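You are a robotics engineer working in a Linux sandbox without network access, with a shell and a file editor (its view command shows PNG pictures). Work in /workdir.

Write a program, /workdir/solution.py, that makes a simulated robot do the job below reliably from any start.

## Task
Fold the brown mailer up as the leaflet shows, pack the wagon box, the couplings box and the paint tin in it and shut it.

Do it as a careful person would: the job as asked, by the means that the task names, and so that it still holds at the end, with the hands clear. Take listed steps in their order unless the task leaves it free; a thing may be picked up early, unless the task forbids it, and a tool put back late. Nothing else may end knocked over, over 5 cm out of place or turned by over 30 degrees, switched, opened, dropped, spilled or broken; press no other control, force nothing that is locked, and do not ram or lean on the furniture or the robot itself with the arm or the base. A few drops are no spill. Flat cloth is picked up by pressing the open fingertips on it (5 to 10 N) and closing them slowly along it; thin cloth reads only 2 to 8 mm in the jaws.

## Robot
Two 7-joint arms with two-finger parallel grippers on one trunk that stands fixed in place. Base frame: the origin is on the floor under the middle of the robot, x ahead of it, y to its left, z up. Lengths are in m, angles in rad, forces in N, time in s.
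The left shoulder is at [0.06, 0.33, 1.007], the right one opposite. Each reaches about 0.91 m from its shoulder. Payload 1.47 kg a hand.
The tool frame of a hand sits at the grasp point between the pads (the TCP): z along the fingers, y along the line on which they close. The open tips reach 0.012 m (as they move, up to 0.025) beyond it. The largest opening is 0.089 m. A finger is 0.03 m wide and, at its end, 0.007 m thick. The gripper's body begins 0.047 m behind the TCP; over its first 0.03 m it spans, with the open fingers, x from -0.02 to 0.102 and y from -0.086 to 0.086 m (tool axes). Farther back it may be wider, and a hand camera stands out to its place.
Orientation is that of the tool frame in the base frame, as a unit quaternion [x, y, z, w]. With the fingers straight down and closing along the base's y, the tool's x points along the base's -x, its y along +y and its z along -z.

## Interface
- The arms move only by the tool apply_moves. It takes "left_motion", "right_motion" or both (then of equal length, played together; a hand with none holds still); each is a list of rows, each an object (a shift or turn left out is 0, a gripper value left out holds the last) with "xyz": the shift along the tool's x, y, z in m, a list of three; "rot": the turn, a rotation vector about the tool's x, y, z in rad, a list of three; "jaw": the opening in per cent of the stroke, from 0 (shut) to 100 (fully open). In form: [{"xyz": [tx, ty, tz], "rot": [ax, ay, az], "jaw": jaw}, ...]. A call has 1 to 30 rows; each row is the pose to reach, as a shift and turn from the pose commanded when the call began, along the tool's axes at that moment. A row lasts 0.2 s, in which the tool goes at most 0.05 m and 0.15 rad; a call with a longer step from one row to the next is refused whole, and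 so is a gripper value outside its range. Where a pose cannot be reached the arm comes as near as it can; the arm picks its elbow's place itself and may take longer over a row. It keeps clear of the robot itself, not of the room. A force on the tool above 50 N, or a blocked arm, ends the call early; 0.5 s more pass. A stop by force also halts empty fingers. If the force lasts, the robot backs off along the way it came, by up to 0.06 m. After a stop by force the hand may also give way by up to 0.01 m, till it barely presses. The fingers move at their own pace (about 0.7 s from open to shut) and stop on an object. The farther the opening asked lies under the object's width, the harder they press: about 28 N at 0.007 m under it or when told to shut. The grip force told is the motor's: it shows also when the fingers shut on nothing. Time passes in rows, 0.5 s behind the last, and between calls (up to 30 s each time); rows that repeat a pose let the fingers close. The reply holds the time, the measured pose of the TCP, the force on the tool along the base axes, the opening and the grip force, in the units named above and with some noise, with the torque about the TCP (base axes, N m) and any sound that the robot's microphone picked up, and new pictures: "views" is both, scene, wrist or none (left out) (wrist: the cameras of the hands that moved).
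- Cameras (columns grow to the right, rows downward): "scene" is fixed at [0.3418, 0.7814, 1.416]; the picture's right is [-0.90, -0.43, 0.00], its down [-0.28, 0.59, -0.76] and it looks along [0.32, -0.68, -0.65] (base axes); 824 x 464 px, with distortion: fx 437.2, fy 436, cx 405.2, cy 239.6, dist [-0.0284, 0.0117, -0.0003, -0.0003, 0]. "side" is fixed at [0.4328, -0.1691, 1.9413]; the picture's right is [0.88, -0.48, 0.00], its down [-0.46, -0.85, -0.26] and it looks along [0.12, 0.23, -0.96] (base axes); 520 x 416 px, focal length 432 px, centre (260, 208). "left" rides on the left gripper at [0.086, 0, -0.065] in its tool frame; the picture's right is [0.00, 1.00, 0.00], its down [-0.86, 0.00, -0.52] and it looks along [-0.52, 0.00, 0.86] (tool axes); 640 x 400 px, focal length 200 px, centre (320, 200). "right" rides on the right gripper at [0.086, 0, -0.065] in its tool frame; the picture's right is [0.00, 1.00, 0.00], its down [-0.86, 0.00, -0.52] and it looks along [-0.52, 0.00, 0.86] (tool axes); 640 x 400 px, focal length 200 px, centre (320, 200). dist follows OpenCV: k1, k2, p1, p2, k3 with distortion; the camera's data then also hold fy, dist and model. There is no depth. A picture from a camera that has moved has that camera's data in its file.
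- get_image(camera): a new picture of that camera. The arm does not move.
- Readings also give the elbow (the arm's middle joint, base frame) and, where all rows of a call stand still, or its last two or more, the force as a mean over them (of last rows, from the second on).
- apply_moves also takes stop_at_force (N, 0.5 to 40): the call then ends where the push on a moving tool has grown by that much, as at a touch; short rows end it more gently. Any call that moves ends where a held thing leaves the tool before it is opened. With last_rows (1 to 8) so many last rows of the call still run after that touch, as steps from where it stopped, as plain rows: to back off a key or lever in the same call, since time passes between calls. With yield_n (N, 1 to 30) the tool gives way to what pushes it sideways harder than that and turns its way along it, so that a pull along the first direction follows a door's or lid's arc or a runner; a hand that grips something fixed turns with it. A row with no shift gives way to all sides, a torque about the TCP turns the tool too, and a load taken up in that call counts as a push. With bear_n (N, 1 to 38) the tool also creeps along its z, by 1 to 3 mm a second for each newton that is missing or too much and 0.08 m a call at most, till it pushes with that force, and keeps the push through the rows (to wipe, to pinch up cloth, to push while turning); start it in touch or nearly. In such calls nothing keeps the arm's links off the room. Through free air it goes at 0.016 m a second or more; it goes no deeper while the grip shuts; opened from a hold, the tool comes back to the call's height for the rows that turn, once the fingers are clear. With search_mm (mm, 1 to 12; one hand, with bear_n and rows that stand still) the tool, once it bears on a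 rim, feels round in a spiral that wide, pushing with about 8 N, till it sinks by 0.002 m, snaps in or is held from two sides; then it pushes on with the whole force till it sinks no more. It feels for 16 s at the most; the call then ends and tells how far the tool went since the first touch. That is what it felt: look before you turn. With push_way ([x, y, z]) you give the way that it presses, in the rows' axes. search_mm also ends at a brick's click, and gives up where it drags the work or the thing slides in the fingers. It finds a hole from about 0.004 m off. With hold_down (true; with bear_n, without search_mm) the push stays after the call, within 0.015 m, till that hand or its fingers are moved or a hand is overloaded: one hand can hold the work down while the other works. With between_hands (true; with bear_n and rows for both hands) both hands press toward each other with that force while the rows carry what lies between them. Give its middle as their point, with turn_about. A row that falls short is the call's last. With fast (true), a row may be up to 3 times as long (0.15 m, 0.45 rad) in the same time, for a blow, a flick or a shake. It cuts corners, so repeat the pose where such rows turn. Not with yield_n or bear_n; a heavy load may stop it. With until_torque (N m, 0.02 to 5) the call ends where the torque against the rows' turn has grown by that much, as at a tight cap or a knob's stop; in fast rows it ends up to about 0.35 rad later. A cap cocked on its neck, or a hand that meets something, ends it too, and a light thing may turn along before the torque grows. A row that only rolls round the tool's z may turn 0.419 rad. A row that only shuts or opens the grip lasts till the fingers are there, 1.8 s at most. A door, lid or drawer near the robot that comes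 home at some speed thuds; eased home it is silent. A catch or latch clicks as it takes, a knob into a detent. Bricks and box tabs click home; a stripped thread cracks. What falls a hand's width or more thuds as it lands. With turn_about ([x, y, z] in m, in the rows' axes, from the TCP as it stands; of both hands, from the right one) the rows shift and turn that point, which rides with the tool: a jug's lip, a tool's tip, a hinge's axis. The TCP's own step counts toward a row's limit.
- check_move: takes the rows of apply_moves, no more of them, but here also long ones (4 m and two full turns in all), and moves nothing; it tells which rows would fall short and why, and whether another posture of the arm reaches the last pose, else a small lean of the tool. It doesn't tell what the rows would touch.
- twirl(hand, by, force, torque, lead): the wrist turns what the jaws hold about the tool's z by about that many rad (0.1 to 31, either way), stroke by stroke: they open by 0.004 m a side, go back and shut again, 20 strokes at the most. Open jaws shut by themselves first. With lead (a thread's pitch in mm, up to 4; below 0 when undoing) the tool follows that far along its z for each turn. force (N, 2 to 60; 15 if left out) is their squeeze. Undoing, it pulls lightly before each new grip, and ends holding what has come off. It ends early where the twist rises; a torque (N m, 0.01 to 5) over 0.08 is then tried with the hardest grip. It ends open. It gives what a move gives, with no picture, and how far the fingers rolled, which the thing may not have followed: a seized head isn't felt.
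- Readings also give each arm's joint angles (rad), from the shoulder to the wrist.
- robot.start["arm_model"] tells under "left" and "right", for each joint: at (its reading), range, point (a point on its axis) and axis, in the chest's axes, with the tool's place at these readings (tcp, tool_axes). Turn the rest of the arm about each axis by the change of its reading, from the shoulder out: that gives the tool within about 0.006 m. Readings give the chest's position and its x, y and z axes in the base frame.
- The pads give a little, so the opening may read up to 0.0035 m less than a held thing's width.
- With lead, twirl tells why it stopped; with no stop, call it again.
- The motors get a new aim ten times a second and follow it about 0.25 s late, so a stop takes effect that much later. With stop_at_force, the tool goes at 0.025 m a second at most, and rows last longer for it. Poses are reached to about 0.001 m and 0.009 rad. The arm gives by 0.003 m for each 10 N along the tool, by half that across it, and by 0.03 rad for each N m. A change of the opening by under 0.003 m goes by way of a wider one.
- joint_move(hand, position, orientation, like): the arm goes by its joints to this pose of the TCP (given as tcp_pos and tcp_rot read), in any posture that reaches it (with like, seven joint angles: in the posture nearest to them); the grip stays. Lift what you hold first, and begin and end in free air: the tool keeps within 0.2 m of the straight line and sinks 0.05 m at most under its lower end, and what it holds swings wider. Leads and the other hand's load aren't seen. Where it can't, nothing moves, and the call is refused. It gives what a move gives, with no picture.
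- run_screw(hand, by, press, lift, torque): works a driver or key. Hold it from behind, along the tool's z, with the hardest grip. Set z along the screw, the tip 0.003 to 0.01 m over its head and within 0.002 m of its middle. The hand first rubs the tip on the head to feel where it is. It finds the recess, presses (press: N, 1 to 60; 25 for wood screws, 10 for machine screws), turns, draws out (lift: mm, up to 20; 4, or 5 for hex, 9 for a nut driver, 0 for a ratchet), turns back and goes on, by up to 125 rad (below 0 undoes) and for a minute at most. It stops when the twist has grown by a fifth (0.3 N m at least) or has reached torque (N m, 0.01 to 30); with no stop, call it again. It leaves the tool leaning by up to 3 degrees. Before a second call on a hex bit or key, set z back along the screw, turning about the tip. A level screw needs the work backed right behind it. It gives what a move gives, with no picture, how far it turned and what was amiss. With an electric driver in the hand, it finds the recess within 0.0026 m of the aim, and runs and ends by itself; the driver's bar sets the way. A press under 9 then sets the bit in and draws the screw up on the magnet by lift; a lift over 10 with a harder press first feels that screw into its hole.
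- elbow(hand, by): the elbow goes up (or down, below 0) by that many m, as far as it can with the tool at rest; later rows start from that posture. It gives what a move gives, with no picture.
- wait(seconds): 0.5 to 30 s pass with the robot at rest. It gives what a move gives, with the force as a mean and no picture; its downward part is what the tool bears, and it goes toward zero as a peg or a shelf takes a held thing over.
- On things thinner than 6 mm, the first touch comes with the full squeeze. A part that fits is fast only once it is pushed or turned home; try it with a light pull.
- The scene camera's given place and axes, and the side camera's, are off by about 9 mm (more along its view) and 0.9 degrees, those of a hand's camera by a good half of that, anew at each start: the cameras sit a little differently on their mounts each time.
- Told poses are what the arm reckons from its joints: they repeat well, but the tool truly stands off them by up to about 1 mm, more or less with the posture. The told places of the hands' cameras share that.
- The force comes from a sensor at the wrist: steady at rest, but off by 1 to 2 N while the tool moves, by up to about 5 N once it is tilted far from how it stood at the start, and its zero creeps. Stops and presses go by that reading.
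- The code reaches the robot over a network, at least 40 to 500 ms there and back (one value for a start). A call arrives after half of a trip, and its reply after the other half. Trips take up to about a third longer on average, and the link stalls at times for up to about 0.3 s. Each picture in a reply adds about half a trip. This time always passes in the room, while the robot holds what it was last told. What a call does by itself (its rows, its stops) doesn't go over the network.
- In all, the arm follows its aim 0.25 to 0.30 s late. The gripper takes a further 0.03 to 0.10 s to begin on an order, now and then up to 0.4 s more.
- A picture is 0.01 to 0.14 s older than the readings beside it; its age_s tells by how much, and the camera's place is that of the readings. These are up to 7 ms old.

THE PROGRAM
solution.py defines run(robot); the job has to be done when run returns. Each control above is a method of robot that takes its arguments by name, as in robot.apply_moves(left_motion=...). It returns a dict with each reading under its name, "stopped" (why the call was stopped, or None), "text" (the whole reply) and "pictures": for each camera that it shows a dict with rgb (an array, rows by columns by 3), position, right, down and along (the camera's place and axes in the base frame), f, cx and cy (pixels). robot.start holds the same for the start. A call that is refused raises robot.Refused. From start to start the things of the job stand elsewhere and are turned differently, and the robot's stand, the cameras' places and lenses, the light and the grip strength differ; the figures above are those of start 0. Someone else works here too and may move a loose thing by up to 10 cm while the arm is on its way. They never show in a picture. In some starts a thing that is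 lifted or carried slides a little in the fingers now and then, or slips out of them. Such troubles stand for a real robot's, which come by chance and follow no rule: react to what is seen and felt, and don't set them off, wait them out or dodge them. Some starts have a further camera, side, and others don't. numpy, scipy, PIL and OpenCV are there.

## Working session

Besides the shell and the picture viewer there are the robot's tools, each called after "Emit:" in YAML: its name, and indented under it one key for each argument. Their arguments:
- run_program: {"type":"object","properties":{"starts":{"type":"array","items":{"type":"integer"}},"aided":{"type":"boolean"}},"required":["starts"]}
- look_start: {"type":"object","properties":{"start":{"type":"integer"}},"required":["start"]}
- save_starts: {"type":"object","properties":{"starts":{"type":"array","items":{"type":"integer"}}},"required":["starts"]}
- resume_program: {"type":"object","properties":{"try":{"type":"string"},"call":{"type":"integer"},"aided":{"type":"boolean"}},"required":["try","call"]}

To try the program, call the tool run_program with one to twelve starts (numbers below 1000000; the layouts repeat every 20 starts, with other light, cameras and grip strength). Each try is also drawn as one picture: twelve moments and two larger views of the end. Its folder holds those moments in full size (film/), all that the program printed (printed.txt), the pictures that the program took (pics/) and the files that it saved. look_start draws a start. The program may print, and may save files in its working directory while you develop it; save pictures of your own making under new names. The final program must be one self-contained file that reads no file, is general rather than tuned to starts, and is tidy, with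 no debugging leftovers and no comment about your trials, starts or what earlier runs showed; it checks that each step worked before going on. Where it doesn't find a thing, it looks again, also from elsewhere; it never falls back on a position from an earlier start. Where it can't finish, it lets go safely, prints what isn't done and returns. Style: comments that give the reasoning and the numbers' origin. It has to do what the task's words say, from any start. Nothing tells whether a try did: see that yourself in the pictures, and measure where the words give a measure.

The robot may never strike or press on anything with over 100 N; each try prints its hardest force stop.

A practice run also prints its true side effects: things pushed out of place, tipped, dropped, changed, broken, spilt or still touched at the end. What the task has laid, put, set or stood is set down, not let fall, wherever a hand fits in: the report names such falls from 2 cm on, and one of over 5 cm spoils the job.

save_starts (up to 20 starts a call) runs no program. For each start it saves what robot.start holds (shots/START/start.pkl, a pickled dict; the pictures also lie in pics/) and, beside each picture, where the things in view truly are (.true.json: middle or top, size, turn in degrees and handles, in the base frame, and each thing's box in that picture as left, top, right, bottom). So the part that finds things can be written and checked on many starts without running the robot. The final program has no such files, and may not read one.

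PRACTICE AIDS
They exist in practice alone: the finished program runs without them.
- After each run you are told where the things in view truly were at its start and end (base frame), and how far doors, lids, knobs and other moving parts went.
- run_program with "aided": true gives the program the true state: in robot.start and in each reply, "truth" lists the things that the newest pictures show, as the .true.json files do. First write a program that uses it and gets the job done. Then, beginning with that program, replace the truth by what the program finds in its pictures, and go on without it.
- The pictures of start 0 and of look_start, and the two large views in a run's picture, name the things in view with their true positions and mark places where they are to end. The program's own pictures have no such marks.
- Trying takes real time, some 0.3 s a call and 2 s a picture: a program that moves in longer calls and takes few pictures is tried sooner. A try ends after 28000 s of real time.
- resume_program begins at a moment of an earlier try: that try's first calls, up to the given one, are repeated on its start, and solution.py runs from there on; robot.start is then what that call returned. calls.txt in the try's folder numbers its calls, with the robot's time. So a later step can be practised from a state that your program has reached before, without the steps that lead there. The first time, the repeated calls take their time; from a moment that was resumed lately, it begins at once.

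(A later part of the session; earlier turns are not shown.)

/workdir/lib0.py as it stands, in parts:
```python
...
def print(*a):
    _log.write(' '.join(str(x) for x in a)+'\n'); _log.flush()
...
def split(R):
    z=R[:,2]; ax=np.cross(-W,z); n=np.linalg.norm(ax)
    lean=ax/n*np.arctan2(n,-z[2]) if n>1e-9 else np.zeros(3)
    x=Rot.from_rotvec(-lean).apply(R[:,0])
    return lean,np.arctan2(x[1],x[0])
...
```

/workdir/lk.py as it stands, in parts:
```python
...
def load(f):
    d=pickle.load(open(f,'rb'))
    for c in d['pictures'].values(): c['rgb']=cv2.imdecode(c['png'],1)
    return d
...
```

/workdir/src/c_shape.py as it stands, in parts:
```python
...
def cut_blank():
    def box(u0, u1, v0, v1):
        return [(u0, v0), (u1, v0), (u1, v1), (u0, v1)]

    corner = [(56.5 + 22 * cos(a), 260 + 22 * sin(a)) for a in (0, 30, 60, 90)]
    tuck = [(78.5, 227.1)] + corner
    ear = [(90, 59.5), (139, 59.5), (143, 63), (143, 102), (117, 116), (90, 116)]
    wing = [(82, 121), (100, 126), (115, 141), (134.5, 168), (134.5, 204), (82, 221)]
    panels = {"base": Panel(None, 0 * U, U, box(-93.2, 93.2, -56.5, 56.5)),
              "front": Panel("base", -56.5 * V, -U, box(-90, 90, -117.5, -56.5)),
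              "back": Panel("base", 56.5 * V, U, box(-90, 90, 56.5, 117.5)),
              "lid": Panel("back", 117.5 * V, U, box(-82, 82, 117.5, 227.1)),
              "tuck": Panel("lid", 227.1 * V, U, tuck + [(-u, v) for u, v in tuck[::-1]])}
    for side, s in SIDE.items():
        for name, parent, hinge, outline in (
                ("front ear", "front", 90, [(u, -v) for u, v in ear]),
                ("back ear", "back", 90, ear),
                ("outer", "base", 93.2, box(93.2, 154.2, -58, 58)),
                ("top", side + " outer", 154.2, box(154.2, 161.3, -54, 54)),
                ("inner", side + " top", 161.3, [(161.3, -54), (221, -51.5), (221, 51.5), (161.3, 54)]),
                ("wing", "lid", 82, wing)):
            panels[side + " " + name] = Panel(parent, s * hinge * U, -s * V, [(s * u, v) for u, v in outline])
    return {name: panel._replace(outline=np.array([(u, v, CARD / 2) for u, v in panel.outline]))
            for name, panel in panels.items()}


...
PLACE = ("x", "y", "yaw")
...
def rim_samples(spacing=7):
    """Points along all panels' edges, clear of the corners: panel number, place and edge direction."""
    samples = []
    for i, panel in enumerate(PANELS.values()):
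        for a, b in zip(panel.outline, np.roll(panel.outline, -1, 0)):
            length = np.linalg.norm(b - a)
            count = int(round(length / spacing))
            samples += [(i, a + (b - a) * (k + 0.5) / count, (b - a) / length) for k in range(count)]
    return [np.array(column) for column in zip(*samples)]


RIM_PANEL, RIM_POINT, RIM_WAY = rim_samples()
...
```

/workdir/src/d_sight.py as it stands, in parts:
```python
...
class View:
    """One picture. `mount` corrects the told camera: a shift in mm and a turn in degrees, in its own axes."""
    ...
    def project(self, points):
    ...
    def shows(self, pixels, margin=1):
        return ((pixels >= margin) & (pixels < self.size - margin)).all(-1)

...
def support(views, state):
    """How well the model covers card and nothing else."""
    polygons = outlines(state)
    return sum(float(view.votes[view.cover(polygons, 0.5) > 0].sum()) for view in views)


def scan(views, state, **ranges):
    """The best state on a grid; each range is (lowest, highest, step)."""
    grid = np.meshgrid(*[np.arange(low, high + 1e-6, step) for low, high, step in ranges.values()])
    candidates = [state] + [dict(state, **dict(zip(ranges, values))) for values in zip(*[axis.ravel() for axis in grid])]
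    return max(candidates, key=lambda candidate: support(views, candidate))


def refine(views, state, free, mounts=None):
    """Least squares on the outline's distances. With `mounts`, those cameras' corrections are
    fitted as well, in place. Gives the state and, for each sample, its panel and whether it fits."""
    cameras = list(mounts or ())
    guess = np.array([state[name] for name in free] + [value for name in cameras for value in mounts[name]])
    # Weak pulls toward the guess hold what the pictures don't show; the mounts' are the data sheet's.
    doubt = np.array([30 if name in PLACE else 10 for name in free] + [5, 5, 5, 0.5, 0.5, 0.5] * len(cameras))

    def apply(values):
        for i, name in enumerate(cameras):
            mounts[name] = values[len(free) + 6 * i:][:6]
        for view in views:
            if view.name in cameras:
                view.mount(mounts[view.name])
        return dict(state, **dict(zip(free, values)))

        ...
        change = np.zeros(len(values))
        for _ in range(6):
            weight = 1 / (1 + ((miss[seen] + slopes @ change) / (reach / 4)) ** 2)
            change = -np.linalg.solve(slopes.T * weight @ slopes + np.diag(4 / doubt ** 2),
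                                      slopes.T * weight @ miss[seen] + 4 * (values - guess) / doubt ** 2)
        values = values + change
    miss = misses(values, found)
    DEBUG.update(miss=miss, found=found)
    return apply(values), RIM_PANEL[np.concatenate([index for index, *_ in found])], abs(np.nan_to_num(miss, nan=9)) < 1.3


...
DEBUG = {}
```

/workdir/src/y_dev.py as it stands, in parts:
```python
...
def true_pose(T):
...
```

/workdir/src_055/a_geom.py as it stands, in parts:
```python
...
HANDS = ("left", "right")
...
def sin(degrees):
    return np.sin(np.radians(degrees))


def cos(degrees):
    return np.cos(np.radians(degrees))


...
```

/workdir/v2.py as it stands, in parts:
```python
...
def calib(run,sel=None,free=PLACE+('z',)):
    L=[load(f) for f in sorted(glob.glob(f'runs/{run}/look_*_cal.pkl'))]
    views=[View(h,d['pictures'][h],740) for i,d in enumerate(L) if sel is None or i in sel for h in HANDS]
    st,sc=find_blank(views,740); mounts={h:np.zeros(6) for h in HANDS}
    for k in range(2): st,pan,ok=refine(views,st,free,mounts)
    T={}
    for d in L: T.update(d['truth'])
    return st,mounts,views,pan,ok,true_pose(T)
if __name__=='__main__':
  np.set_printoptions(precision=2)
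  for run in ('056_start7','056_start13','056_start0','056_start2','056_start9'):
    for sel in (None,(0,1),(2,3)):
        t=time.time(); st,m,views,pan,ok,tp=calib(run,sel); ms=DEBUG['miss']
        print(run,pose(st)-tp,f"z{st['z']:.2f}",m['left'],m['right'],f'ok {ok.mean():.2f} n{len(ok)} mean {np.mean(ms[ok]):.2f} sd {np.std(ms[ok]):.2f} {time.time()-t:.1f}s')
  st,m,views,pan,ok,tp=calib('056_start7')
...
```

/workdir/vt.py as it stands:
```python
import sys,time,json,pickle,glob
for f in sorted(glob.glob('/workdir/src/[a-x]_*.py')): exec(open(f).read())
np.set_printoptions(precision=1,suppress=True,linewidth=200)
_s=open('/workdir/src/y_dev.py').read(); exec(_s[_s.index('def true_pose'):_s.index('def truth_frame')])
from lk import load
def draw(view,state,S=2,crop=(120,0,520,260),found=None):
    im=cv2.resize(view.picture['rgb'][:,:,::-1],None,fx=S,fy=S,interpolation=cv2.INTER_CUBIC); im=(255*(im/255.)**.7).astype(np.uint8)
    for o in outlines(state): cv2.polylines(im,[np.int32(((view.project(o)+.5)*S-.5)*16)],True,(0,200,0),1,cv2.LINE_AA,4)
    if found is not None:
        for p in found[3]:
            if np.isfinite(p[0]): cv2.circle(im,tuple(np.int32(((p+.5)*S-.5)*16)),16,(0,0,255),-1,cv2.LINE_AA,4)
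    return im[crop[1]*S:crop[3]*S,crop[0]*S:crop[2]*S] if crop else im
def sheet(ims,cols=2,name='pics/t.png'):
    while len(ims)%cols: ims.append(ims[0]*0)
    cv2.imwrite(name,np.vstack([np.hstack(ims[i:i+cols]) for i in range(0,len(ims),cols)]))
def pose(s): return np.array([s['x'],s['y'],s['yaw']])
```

View /workdir/pics/t.png

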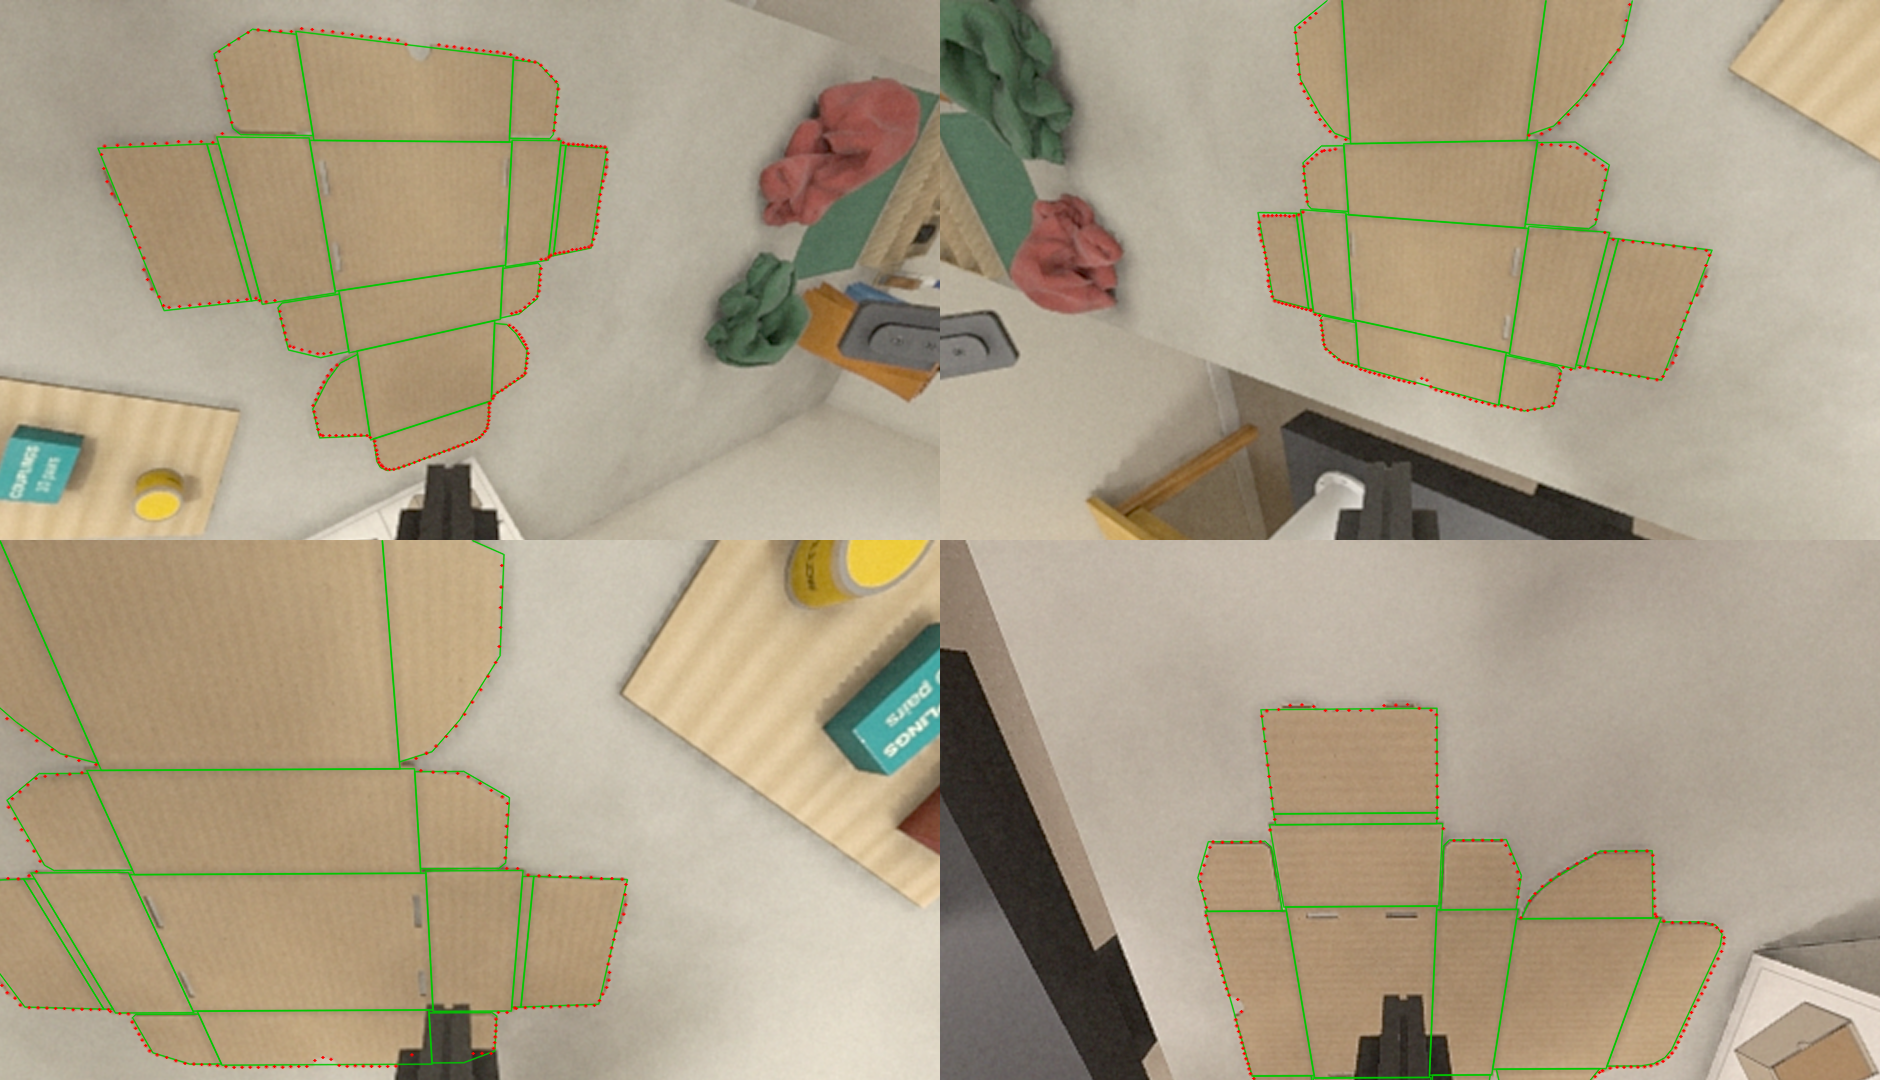

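```bash
cd /workdir; cat > v3.py <<'E'
exec(open('v2.py').read().split("if __name__")[0])
import collections
acc=collections.defaultdict(list)
np.set_printoptions(precision=2)
for run in ('056_start7','056_start13','056_start0','056_start2','056_start9'):
    st,m,views,pan,ok,tp=calib(run); ms=DEBUG['miss']; P,Wy,F=rim(st); k=0; pv=[]
    print(run,pose(st)-tp,f"z{st['z']:.2f}",m['left'],m['right'],f'ok {ok.mean():.2f} mean {np.mean(ms[ok]):.2f} sd {np.std(ms[ok]):.2f}')
    for v in views:
        s2,_,ok2=refine([v],st,PLACE); idx,face,n,_=DEBUG['found'][0]; r=DEBUG['miss']; pv.append(pose(s2)-pose(st))
        out=np.cross(Wy[idx],W); sc=abs(((v.project(P[idx]+out)-v.project(P[idx]))*n).sum(1))
        for i,a,b in zip(idx,r,sc):
            if np.isfinite(a) and b>.35: acc[(list(PANELS)[RIM_PANEL[i]].replace('left ','').replace('right ','').replace('front ear','back ear'),round(abs(RIM_POINT[i][0])),round(abs(RIM_POINT[i][1])))].append(a/b)
    print('   per view',*[str(p.round(1)) for p in pv])
last=None
for k in sorted(acc):
    if len(acc[k])<6: continue
    if k[0]!=last: print('\n'+k[0],end=': '); last=k[0]
    print(f'({k[1]},{k[2]}){np.median(acc[k]):.1f}',end=' ')
E
python v3.py
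```

```text
056_start7 [-1.18  1.88  0.12] z740.93 [ -0.86  -0.62 -14.85   0.34  -0.3    0.3 ] [ 2.49 -4.15 -1.32 -0.68 -0.04  0.28] ok 0.84 mean 0.07 sd 0.53
   per view [ 0.8 -0.4  0.1] [-1.7  0.4  0. ] [1.2 0.7 0. ] [-1.8 -0.1  0.3] [ 0.5 -0.6  0.1] [-0.3  0.4 -0. ] [ 0.3 -0.7  0. ] [-0.3 -0.   0.1]
056_start13 [-0.33  0.45  0.31] z738.94 [ 1.91 -5.62 -9.43  0.11 -0.47 -0.24] [-3.95  2.81 -5.93 -0.07 -0.14  0.46] ok 0.88 mean 0.01 sd 0.47
   per view [-0.6 -0.2 -0. ] [0.3 0.  0. ] [-0.8 -0.1 -0.1] [ 0.5 -0.1 -0.1] [-0.3  0.1  0. ] [ 0.2 -0.  -0. ] [ 0.   0.4 -0.1] [ 0.4  0.1 -0. ]
056_start0 [-0.14  0.31 -0.12] z739.87 [-3.    2.66 -1.26  0.08  0.31  0.1 ] [ 3.64 -3.52  8.78 -0.04 -0.32  0.18] ok 0.84 mean 0.07 sd 0.50
   per view [ 0.1 -0.4  0. ] [-0.5  0.3 -0. ] [0.5 0.4 0. ] [-0.3 -0.4  0.1] [ 0.1 -0.3  0. ] [-0.2  0.3  0. ] [ 0.2 -0.4  0. ] [0.1 0.2 0. ]
056_start2 [-0.47  0.06 -0.11] z739.48 [-2.44 -6.38 -8.42  0.09 -0.18 -0.08] [-0.2   1.76 -0.17  0.4  -0.23  0.09] ok 0.88 mean 0.06 sd 0.45
   per view [ 0.4 -0.2  0. ] [-0.3  0.3 -0. ] [0.7 0.3 0. ] [-0.4 -0.1  0.1] [-0.  -0.2  0.1] [-0.4  0.2 -0. ] [ 0.2  0.  -0. ] [-0.1 -0.4  0. ]
056_start9 [-1.28 -0.03  0.29] z740.51 [ 0.93  0.55 -4.58 -0.24  0.39  0.19] [ 6.6  -1.69 -1.21 -0.17  0.07  0.14] ok 0.79 mean 0.05 sd 0.54
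   per view [-1.2 -0.1  0. ] [ 1.  -0.1  0. ] [-1.4  0.6 -0.2] [ 1.4 -0.7 -0.1] [-0.7 -0.4 -0. ] [ 0.6  0.2 -0.1] [-0.2  0.4 -0.1] [ 0.4  0.4 -0.1]

back ear: (93,116)0.0 (100,116)0.6 (107,116)1.0 (114,116)1.4 (120,114)1.4 (127,111)1.3 (133,107)1.5 (140,104)1.7 (143,66)0.3 (143,73)0.2 (143,79)0.2 (143,86)0.3 (143,92)0.2 (143,99)0.4 
front: (3,118)9.2 (10,118)1.2 (17,118)-0.2 (24,118)-0.3 (31,118)-0.3 (38,118)-0.3 (45,118)-0.3 (52,118)-0.2 (59,118)-0.3 (66,118)-0.3 (73,118)-0.3 (80,118)-0.3 (87,118)-0.1 
inner: (165,54)0.2 (171,54)0.2 (178,53)0.2 (185,53)0.2 (191,53)0.3 (198,52)0.3 (204,52)0.4 (211,52)0.4 (218,52)0.6 (221,0)0.1 (221,7)0.1 (221,14)0.1 (221,21)-1.8 (221,27)-2.6 (221,34)-2.7 (221,41)-0.6 (221,48)0.1 
lid: (78,227)-1.9 (82,121)-1.4 (82,224)-1.0 
outer: (144,58)0.4 (151,58)0.0 (154,55)-1.4 
top: (158,54)-0.1 
tuck: (4,282)-0.9 (11,282)-0.9 (18,282)-1.1 (25,282)-1.0 (32,282)-1.0 (39,282)-1.0 (46,282)-0.9 (53,282)-1.0 (59,281)-1.1 (65,280)-0.9 (70,277)-0.5 (74,273)0.2 (76,268)0.2 (78,230)-0.0 (78,237)1.1 (78,244)1.1 (78,250)1.1 (78,257)1.1 (78,263)0.5 
wing: (85,220)-0.7 (91,124)-0.5 (92,218)-0.3 (97,125)0.2 (98,216)-0.2 (102,128)0.3 (105,214)-0.2 (108,134)-0.7 (112,138)-0.8 (112,211)-0.1 (117,144)-1.0 (118,209)0.2 (121,149)-1.1 (125,154)-1.2 (125,207)0.4 (129,160)-0.7 (131,205)0.7 (133,165)-0.2 (134,172)0.2 (134,179)0.2 (134,186)0.2 (134,193)0.2 (134,200)0.2 
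```

```bash
cd /workdir; python - <<'E'
s=open('src/c_shape.py').read()
s=s.replace("(56.5 + 22 * cos(a), 260 + 22 * sin(a))","(57.4 + 20 * cos(a), 263 + 20 * sin(a))").replace("tuck = [(78.5, 227.1)] + corner","tuck = [(77.4, 227.1)] + corner")
s=s.replace("(143, 63), (143, 102), (117, 116), (90, 116)]","(142.8, 63), (142.8, 100.3), (117, 114.3), (90, 116.2)]")
s=s.replace("(82, 121), (100, 126), (115, 141), (134.5, 168), (134.5, 204), (82, 221)]","(82, 120.5), (100, 126), (112.5, 137.3), (126, 153.3), (134.3, 168), (134.3, 203.2), (82, 221.7)]")
s=s.replace("box(-90, 90, -117.5, -56.5)","box(-90, 90, -117.8, -56.5)").replace("(221, -51.5), (221, 51.5)","(221, -51), (221, 51)")
s=s.replace('''    return [np.array(column) for column in zip(*samples)]
''','''    # The model leaves out the thumb notch and the four tabs.
    plain = [(i, p, way) for i, p, way in samples
             if not (p[1] < -117 and abs(p[0]) < 13 or abs(p[0]) > 220 and 17 < abs(p[1]) < 43)]
    return [np.array(column) for column in zip(*plain)]
''')
open('src/c_shape.py','w').write(s)
s=open('src/d_sight.py').read()
a=s.index('def scan('); b=s.index('def refine(')
s=s[:a]+'''def scan(views, state, **spans):
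    """The best state on a grid round this one; each span is (half width, step). Where the
    pictures don't tell, as for a flap seen against other card, a small cost keeps it as it is."""
    grid = np.meshgrid(*[np.arange(-half, half + 1e-6, step) for half, step in spans.values()])
    changes = np.stack([axis.ravel() for axis in grid], 1)
    states = [dict(state, **{name: state[name] + by for name, by in zip(spans, change)}) for change in changes]
    return states[np.argmax([support(views, s) - 0.2 * np.linalg.norm(change) for s, change in zip(states, changes)])]


def fit_mailer(views, guesses, free, span=36):
    """Fit the place and the `free` creases, from each guess. Gives the best state and the share
    of its outline that the pictures bear out."""
    fits = []
    for state in guesses:
        for half, step, turn, fold in ((span, 12, span // 3, 60), (12, 4, 6, 30)):
            state = scan(views, state, x=(half, step), y=(half, step), yaw=(turn, 6))
            for name in free:
                state = scan(views, state, **{name: (fold, fold / 10)})
        state, fitting = refine(views, state, PLACE + tuple(free))
        fits.append((state, fitting))
    return max(fits, key=lambda fit: support(views, fit[0]))


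'''+s[b:]
s=s.replace('''return apply(values), RIM_PANEL[np.concatenate([index for index, *_ in found])], abs(np.nan_to_num(miss, nan=9)) < 1.3''','''return apply(values), float(np.sum(abs(np.nan_to_num(miss, nan=9)) < 1.3) / max(len(miss), 50))''')
s=s.replace("Gives the state and, for each sample, its panel and whether it fits.","Gives the state and the share of the outline that fits.")
open('src/d_sight.py','w').write(s)
s=open('v2.py').read().replace("st,pan,ok=refine","st,ok=refine").replace("views,pan,ok,true_pose","views,None,ok,true_pose")
open('v2.py','w').write(s)
E
cat > v4.py <<'E'
exec(open('v2.py').read().split("if __name__")[0])
EARS=lambda s:{s+' front ear':80,s+' back ear':80}
LOCK=lambda s:{s+' outer':90,s+' top':85,s+' inner':95,s+' front ear':90,s+' back ear':90}
L3=('back','lid','tuck'); L4=L3+('front',); WG=('left wing','right wing')
STAGE=dict(back=(dict(back=68,lid=79,tuck=80),L3),front=(dict(front=70),L4),earsR=(EARS('right'),L4),earsL=(EARS('left'),L4),lidback=(dict(lid=42,tuck=60),L4),
 sideR=(dict(LOCK('right'),back=86,front=88,lid=62,tuck=80),L4),sideL=(LOCK('left'),L4),packed=({},L3),creased=({'lid':85,'tuck':136,'left wing':55,'right wing':55},L3+WG),wings=({'lid':138,'tuck':185,'left wing':88,'right wing':88},L3),end=(dict(lid=180,tuck=267),('back','lid')))
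SH={'front':'front wall','back':'back wall'}
ims=[]
for run in sys.argv[1:]:
    st,m,views,_,ok,tp=calib(run); print(run,pose(st)-tp,f"{st['z']:.1f} {ok:.2f}")
    for f in sorted(glob.glob(f'runs/{run}/look_*.pkl')):
        d=load(f)
        if d['name'] not in STAGE: continue
        exp,free=STAGE[d['name']]; views=[View(h,d['pictures'][h],st['z'],m[h]) for h in HANDS]; t=time.time()
        st,q=fit_mailer(views,[dict(st,**exp)],free); T=d['truth']
        print(' ',d['name'],pose(st)-true_pose(T) if 'brown mailer' in T else None,f'q{q:.2f} {time.time()-t:.1f}s',*[f'{n}={st[n]:.1f}' for n in free],'| true',*[f"{n[0]}={T[n]['now']}" for n in('front wall','back wall','lid','tuck flap','left lid wing','right lid wing') if n in T])
        ims+=[draw(v,st,2,(160,0,480,240),f) for v,f in zip(views,DEBUG['found'])]
pickle.dump(ims,open('/tmp/ims.pkl','wb'))
E
python v4.py 056_start7 056_start13
```

```text
056_start7 [-1.1  1.9  0.1] 741.2 0.92
  back [-1.2  2.  -0. ] q0.86 0.2s back=70.7 lid=78.8 tuck=84.3 | true l=11.3 t=1.5 l=0.1 r=0.0
  front [-1.8  2.4  0.1] q0.87 0.3s back=67.0 lid=80.8 tuck=81.8 front=70.6 | true l=11.3 t=1.4 l=0.1 r=0.0
  earsR [-1.4  2.  -0.2] q0.89 0.3s back=64.8 lid=76.4 tuck=78.1 front=66.7 | true l=11.1 t=1.4 l=0.1 r=0.0
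  earsL [-1.1  1.7  0.1] q0.89 0.3s back=65.4 lid=75.0 tuck=77.1 front=67.2 | true l=10.7 t=1.3 l=0.1 r=0.0
  lidback [-1.5  2.1 -0.2] q0.88 0.3s back=66.6 lid=38.6 tuck=65.5 front=65.8 | true l=-25.6 t=17.9 l=0.1 r=0.0
  sideR [-2.6  1.6  0.2] q0.87 0.3s back=85.8 lid=63.3 tuck=80.8 front=89.9 | true l=-24.2 t=17.8 l=0.1 r=0.0
056_start13 [-0.2  0.5  0.3] 739.1 0.94
  back [-0.1  0.6  0.2] q0.94 0.2s back=69.4 lid=80.0 tuck=81.4 | true l=10.2 t=1.5 l=0.1 r=0.2
  front [-0.1  0.6  0.2] q0.97 0.2s back=69.9 lid=79.4 tuck=81.2 front=0.8 | true l=10.1 t=1.4 l=0.1 r=0.2
  earsR [-0.1  0.3  0.1] q0.85 0.3s back=64.4 lid=74.7 tuck=75.9 front=0.6 | true l=10.0 t=1.4 l=0.1 r=0.2
  earsL [-0.5  0.2  0.3] q0.78 0.3s back=65.2 lid=76.4 tuck=77.3 front=-1.5 | true l=9.8 t=1.3 l=0.1 r=0.1
  lidback [-0.2  0.5  0.4] q0.75 0.3s back=66.9 lid=40.7 tuck=59.1 front=-0.1 | true l=-25.3 t=18.6 l=0.1 r=0.1
  sideR [-0.2  0.2  0.1] q0.78 0.3s back=92.1 lid=65.9 tuck=85.9 front=16.0 | true l=-24.0 t=18.4 l=-0.1 r=0.1
```

```bash
cd /workdir; cat runs/*/log.txt | grep -a -o -E "(stopped in row|stopped after|stopped:|back(ed|s) off|gave way)[^|\[]*" | sed -E 's/row [0-9]+/row N/; s/(left|right) hand/H hand/; s/[0-9]+\.[0-9]+/X/g' | cut -c1-330 | sort | uniq -c | sort -rn | head -14; cat runs/*/log.txt | grep -a HEARD | sed -E 's/[0-9]+(\.[0-9]+)?/N/g; s/(left|right) hand/H hand/g' | cut -c1-200 | sort | uniq -c | sort -rn | head; grep -a -l "passed its limit" runs/*/log.txt
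```

```text
     12 stopped in row N (H hand): the force on the tool changed by as much as was asked; the commanded pose now lies on the row's line, as far along as the tool got
      6 stopped in row N (H hand): the force on the tool passed its limit at 50 N (the readings are from after the stop); the commanded pose is now the measured one 
      4 stopped in row N (H hand): the held thing left the tool; the commanded pose is now the measured one
      4 stopped in row N (H hand): the force on the tool passed its limit at 50 N (the readings are from after the stop); the commanded pose is now the measured one
      2 stopped in row N (H hand): the held thing left the tool; the commanded pose is now the measured one 
      2 stopped in row N (H hand)', 'truth', 'pictures']
      4 HEARD ['heard: click, click']
      3 HEARD ['H hand out of reach, approached as far as the arm can: row N (row N: the arm is stretched; short by N m and N rad)']
      2 HEARD ['stops so far: N, the hardest at N N'] ['stopped', 'text', 'time', "left joints allow a turn about the tool's z of", "right joints allow a turn about the tool's z of", 'stops so far', 'stopped 
      1 HEARD ['H hand out of reach, approached as far as the arm can: row N (row N: the arm would meet the other arm; short by N m and N rad)']
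runs/016_start4/log.txt
runs/024_start4/log.txt
runs/025_start4/log.txt
runs/040_start7/log.txt
runs/041_start7/log.txt
runs/056_start13/log.txt
runs/056_start2/log.txt
runs/056_start7/log.txt
runs/056_start8/log.txt
```

```bash
cd /workdir; f() { grep -E "^(pushed|curl|off|raise|up |mid)" | sed -E 's/[LR] e[^|]*\|/|/; s/ (lbe|lfe|rbe|rfe|bw|fw|l|tf)=-?[0-9]+//g'; }; ./lg 056 7 | sed -n '/LOOK lidback/,$p' | f; echo; ./lg 056 13 | sed -n '/LOOK lidback/,$p' | f; echo; ./lg 047 7 | f;  ./lg 046 7 | f; grep -n -A3 "def curl_side" runs/047_start7/solution.py | head -3; diff <(sed -n '/def curl_side/,/def pack/p' runs/047_start7/solution.py | head -60) <(sed -n '/def curl_side/,/def pack/p' solution.py| head -60) | head -20
```

```text
pushed t=306 | M[-1 1 1] -1 0
curl t=313 | riw=6 row=71 rwt=7 M[-1 0 1] -1 0
off t=315 | row=32 M[-1 0 1] -1 0
raise t=324 | riw=5 row=74 rwt=5 M[-1 0 2] -1 0
up t=330 | riw=12 row=90 rwt=44 M[-3 -2 1] -1 0
mid t=333 | riw=28 row=90 rwt=99 M[-3 -2 1] -1 0
pushed t=382 | riw=95 row=90 rwt=84 M[1 0 1] 0 0
curl t=388 | riw=95 row=90 rwt=84 M[3 -1 1] 1 0
off t=390 | lwt=16 riw=95 row=90 rwt=84 M[3 -1 1] 1 0
raise t=396 | liw=16 lwt=80 riw=95 row=90 rwt=84 M[3 -1 1] 1 0
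up t=398 | liw=12 low=8 riw=95 row=90 rwt=84 M[3 -1 1] 1 0
mid t=400 | liw=11 riw=95 row=90 rwt=84 M[3 0 1] 1 0

pushed t=291 | M[0 1 1] 0 0
curl t=297 | riw=15 row=48 rwt=43 M[-1 2 1] 0 0
off t=299 | riw=4 row=20 rwt=20 M[-1 2 1] 0 0
raise t=308 | riw=12 row=55 rwt=40 M[-1 0 1] 0 0
up t=314 | riw=12 row=90 rwt=41 M[-5 0 1] -1 0
mid t=316 | riw=30 row=90 rwt=100 M[-6 -1 1] -2 0
pushed t=361 | riw=98 row=90 rwt=81 M[2 1 1] 0 0
curl t=367 | riw=98 row=90 rwt=81 M[3 1 1] 0 0
off t=369 | lwt=10 riw=98 row=90 rwt=81 M[3 1 1] 0 0
raise t=374 | liw=14 low=16 lwt=78 riw=97 row=90 rwt=82 M[3 1 1] 0 0
up t=376 | liw=11 low=6 lwt=138 riw=97 row=90 rwt=82 M[3 1 1] 0 0
mid t=379 | liw=10 lwt=151 riw=97 row=90 rwt=82 M[3 1 1] 0 0

pushed t=263 | riw=99 row=90 rwt=80 M[0 1 1] 0 0
curl t=269 | liw=14 lwt=46 riw=99 row=90 rwt=80 M[2 1 1] 0 0
off t=271 | liw=3 low=19 lwt=21 riw=99 row=90 rwt=80 M[2 1 1] 0 0
raise t=276 | liw=12 low=52 lwt=44 riw=99 row=90 rwt=80 M[2 1 1] 0 0
up t=279 | liw=12 low=90 lwt=46 riw=99 row=90 rwt=80 M[2 1 1] 0 0
mid t=282 | liw=41 low=90 lwt=88 riw=99 row=90 rwt=81 M[2 1 1] 0 0
off t=170 | M[1 0 2] 0 0
pushed t=194 | M[0 1 1] 0 0
curl t=201 | riw=8 row=67 rwt=14 M[-1 1 1] 0 0
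off t=202 | row=30 rwt=7 M[-1 1 1] 0 0
raise t=212 | riw=6 row=70 rwt=11 M[-1 -1 4] 0 1
up t=219 | riw=13 row=90 rwt=40 M[-4 -2 1] -1 0
mid t=222 | riw=29 row=90 rwt=99 M[-4 -2 1] -1 0
384:def curl_side(rig, hand):
385-    def way(*points):
386-        return {hand: [side_pad(hand, *p) for p in points]}
47,60c47,48
< np.set_printoptions(precision=1, suppress=True, linewidth=200)
< _log = open('log.txt', 'w')
< def log(*a):
<     _log.write(' '.join(str(x) for x in a) + '\n'); _log.flush()
< TRUTH = {}
< def note(o):
<     for t in o.get('truth', []) or []: TRUTH[t['name'].replace('brown mailer ', '')] = t
< def truth_frame(g):
<     note(g.reading)
<     t = TRUTH['brown mailer']; g.origin = np.array([t['centre'][0] * 1000, t['centre'][1] * 1000, 740.]); g.axes = rot(W, t['yaw'])
< def truth_angles(g):
<     note(g.reading)
<     return {''.join(w[0] for w in n.split()): t['now'] for n, t in TRUTH.items() if 'now' in t}
< def say(g, tag, hands=HANDS):
---
> 
> def pack(rig, thing, centre, along):
```

```bash
cd /workdir; ./lg 056 7 | sed -n '/LOOK front/,$p' | python -c "
import sys,re
for l in sys.stdin:
    e=re.findall(r'\b(?:lbe|lfe|rbe|rfe|bw|fw)=-?\d+',l)
    if e and not l.startswith('LOOK'): print(l.split(' t=')[0],*e,end=' ; ')
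"; python - <<'E'
import glob,json
for f in sorted(glob.glob('/workdir/runs/*/look_*.pkl'))[:0]: pass
E
python v4.py 056_start7 >/dev/null; python -c "
import pickle,cv2,numpy as np
ims=pickle.load(open('/tmp/ims.pkl','rb')); cv2.imwrite('pics/t.png',np.vstack([np.hstack([ims[6],ims[7]]),np.hstack([ims[10],ims[11]])]))"
```

```text
ear bw=65 fw=71 rbe=146 ; off bw=65 fw=71 ; ear bw=65 fw=67 rbe=81 rfe=150 ; off bw=65 fw=66 rfe=82 ; ear bw=65 fw=66 lbe=148 rbe=81 rfe=82 ; off bw=65 fw=66 lbe=80 rbe=81 rfe=82 ; ear bw=65 fw=67 lbe=80 lfe=150 rbe=81 rfe=82 ; off bw=65 fw=66 lbe=80 lfe=82 rbe=81 rfe=82 ; at ear bw=65 fw=66 lbe=80 rbe=81 rfe=82 ; grip bw=64 fw=66 lbe=80 rbe=90 rfe=82 ; pulled bw=90 fw=66 lbe=80 rbe=88 rfe=82 ; before bw=90 fw=66 rbe=88 rfe=82 ; lid back bw=90 fw=66 rbe=90 rfe=82 ; off bw=90 fw=66 rbe=91 rfe=82 ; released lbe=80 lfe=81 rbe=82 rfe=82 ; pushed bw=66 fw=66 lbe=80 lfe=81 rbe=81 rfe=82 ; curl bw=66 fw=66 lbe=80 lfe=81 rbe=81 rfe=82 ; off bw=66 fw=66 lbe=80 lfe=81 rbe=81 rfe=82 ; on ears bw=64 fw=67 lbe=80 lfe=81 ; raise lbe=80 lfe=81 rbe=82 rfe=82 ; upright lbe=80 lfe=81 rbe=84 rfe=84 ; upright lbe=80 lfe=81 rbe=86 rfe=87 ; upright lbe=80 lfe=82 rbe=88 rfe=88 ; up lbe=82 lfe=84 rbe=90 rfe=90 ; mid bw=90 lbe=83 lfe=84 rbe=90 rfe=90 ; low bw=88 lbe=76 lfe=78 rbe=90 rfe=90 ; pinch bw=87 lbe=75 lfe=79 rbe=90 rfe=90 ; open bw=87 lbe=75 lfe=79 rbe=90 rfe=90 ; seat lbe=75 lfe=78 rbe=90 rfe=90 ; away bw=87 fw=88 lbe=64 lfe=72 ; pushed bw=87 fw=88 lbe=64 rbe=90 rfe=90 ; curl bw=84 fw=86 lbe=65 lfe=72 rbe=89 rfe=90 ; off bw=84 fw=86 rbe=89 rfe=90 ; raise bw=84 fw=86 lbe=66 lfe=72 rbe=89 rfe=90 ; up bw=84 fw=86 lbe=90 lfe=90 rbe=89 rfe=90 ; mid bw=84 fw=86 lbe=96 lfe=96 rbe=89 rfe=90 ; low bw=84 fw=86 lbe=102 lfe=102 rbe=89 rfe=90 ; 
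```

View /workdir/pics/t.png

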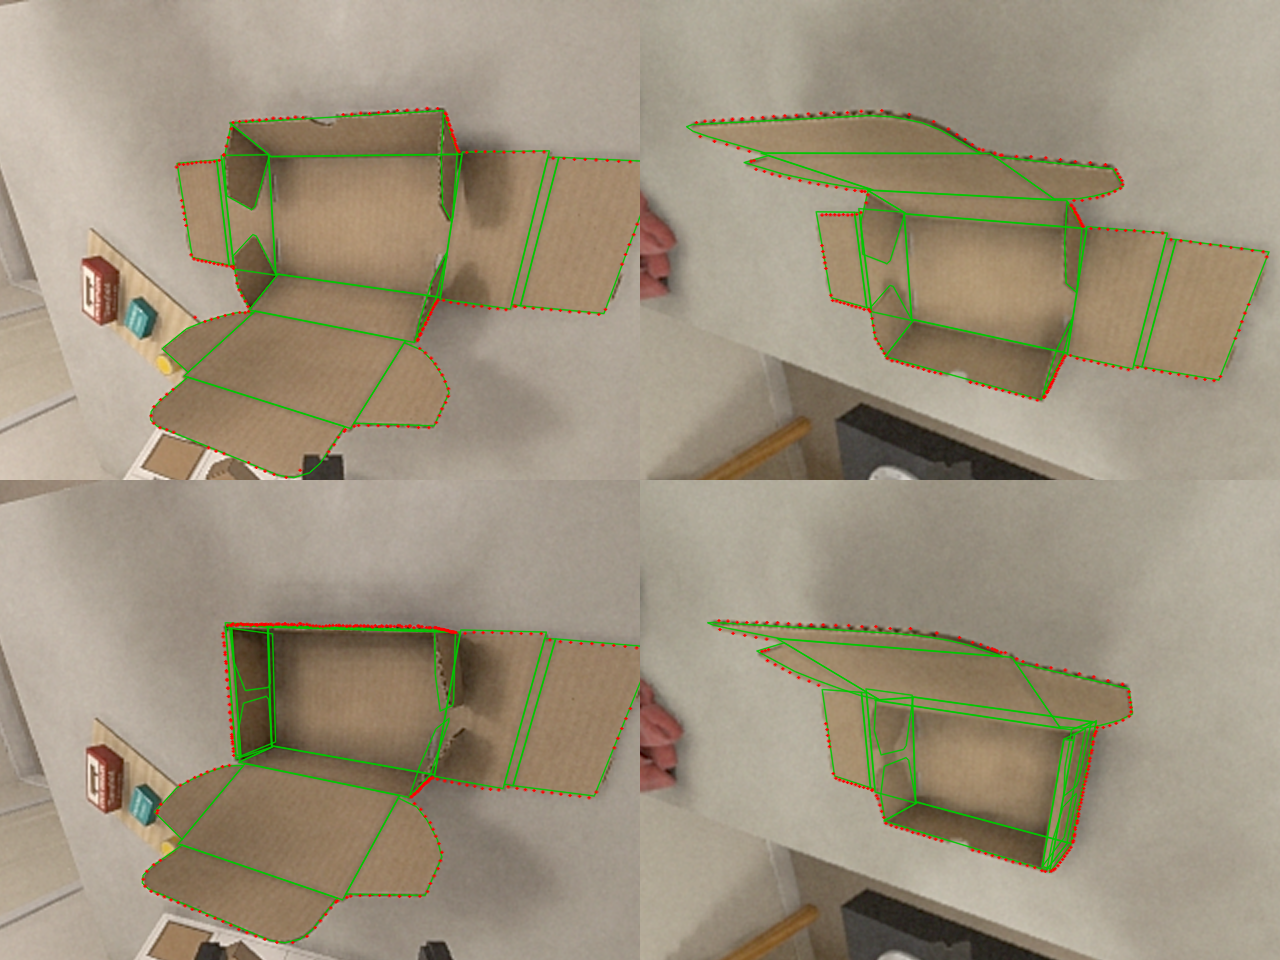

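```bash
cd /workdir; cat > v5.py <<'E'
exec(open('v2.py').read().split("if __name__")[0])
ims=[]
for run in ('056_start7','056_start13','056_start2','056_start9','056_start0'):
    st,m,views,_,ok,tp=calib(run); T={}
    L=[load(f) for f in sorted(glob.glob(f'runs/{run}/look_*.pkl'))]
    for d in L: T.update(d['truth'])
    d=[d for d in L if d['name']=='goods'][1]; v=View('right',d['pictures']['right'],740,m['right']); row=[]; o=run
    for n,h in (('wagon box',15),('couplings box',10),('paint tin',15)):
        p=v.project(np.array([T[n]['centre']])*1000)[0].astype(int)
        if not v.shows(p,32): continue
        sl=np.s_[p[1]-32:p[1]+32,p[0]-32:p[0]+32]; r,g=v.red[sl],v.green[sl]
        k={'w':g>.45,'c':g<-.3,'p':(r>.8)&(g<.35*r)}[n[0]]
        o+=f' {n[0]} r{np.percentile(r[k],[10,50,90])} g{np.percentile(g[k],[10,50,90])}'
        row+=[v.picture['rgb'][sl][:,:,::-1],np.dstack([k*255]*3).astype(np.uint8)]
    print(o)
    while len(row)<6: row.append(np.zeros((64,64,3),np.uint8))
    ims.append(np.hstack(row))
cv2.imwrite('pics/t.png',cv2.resize(np.vstack(ims[:4]),None,fx=3.5,fy=3.5,interpolation=cv2.INTER_NEAREST))
E
python v5.py
```

```text
056_start7 w r[0.6 0.7 0.9] g[0.5 0.7 0.8] c r[-1.1 -0.9 -0.4] g[-1.1 -0.8 -0.4] p r[0.8 0.9 1.3] g[0.1 0.2 0.2]
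056_start13 w r[0.7 0.9 1.1] g[0.5 0.8 0.9] c r[-0.8 -0.6 -0.4] g[-0.8 -0.6 -0.4] p r[0.9 1.2 1.7] g[0.2 0.2 0.2]
056_start2 w r[0.8 1.2 1.7] g[0.5 0.8 1.1] c r[-0.9 -0.7 -0.4] g[-0.8 -0.6 -0.4] p r[0.9 1.  1.2] g[0.1 0.2 0.3]
056_start9 w r[0.5 0.6 0.7] g[0.5 0.6 0.7] c r[-1.1 -0.9 -0.4] g[-1.  -0.8 -0.4] p r[0.9 1.4 1.5] g[0.1 0.2 0.2]
056_start0 w r[0.5 0.6 0.8] g[0.5 0.6 0.8] c r[-1.2 -1.  -0.4] g[-1.1 -0.9 -0.4] p r[0.8 1.1 1.4] g[0.2 0.2 0.2]
```

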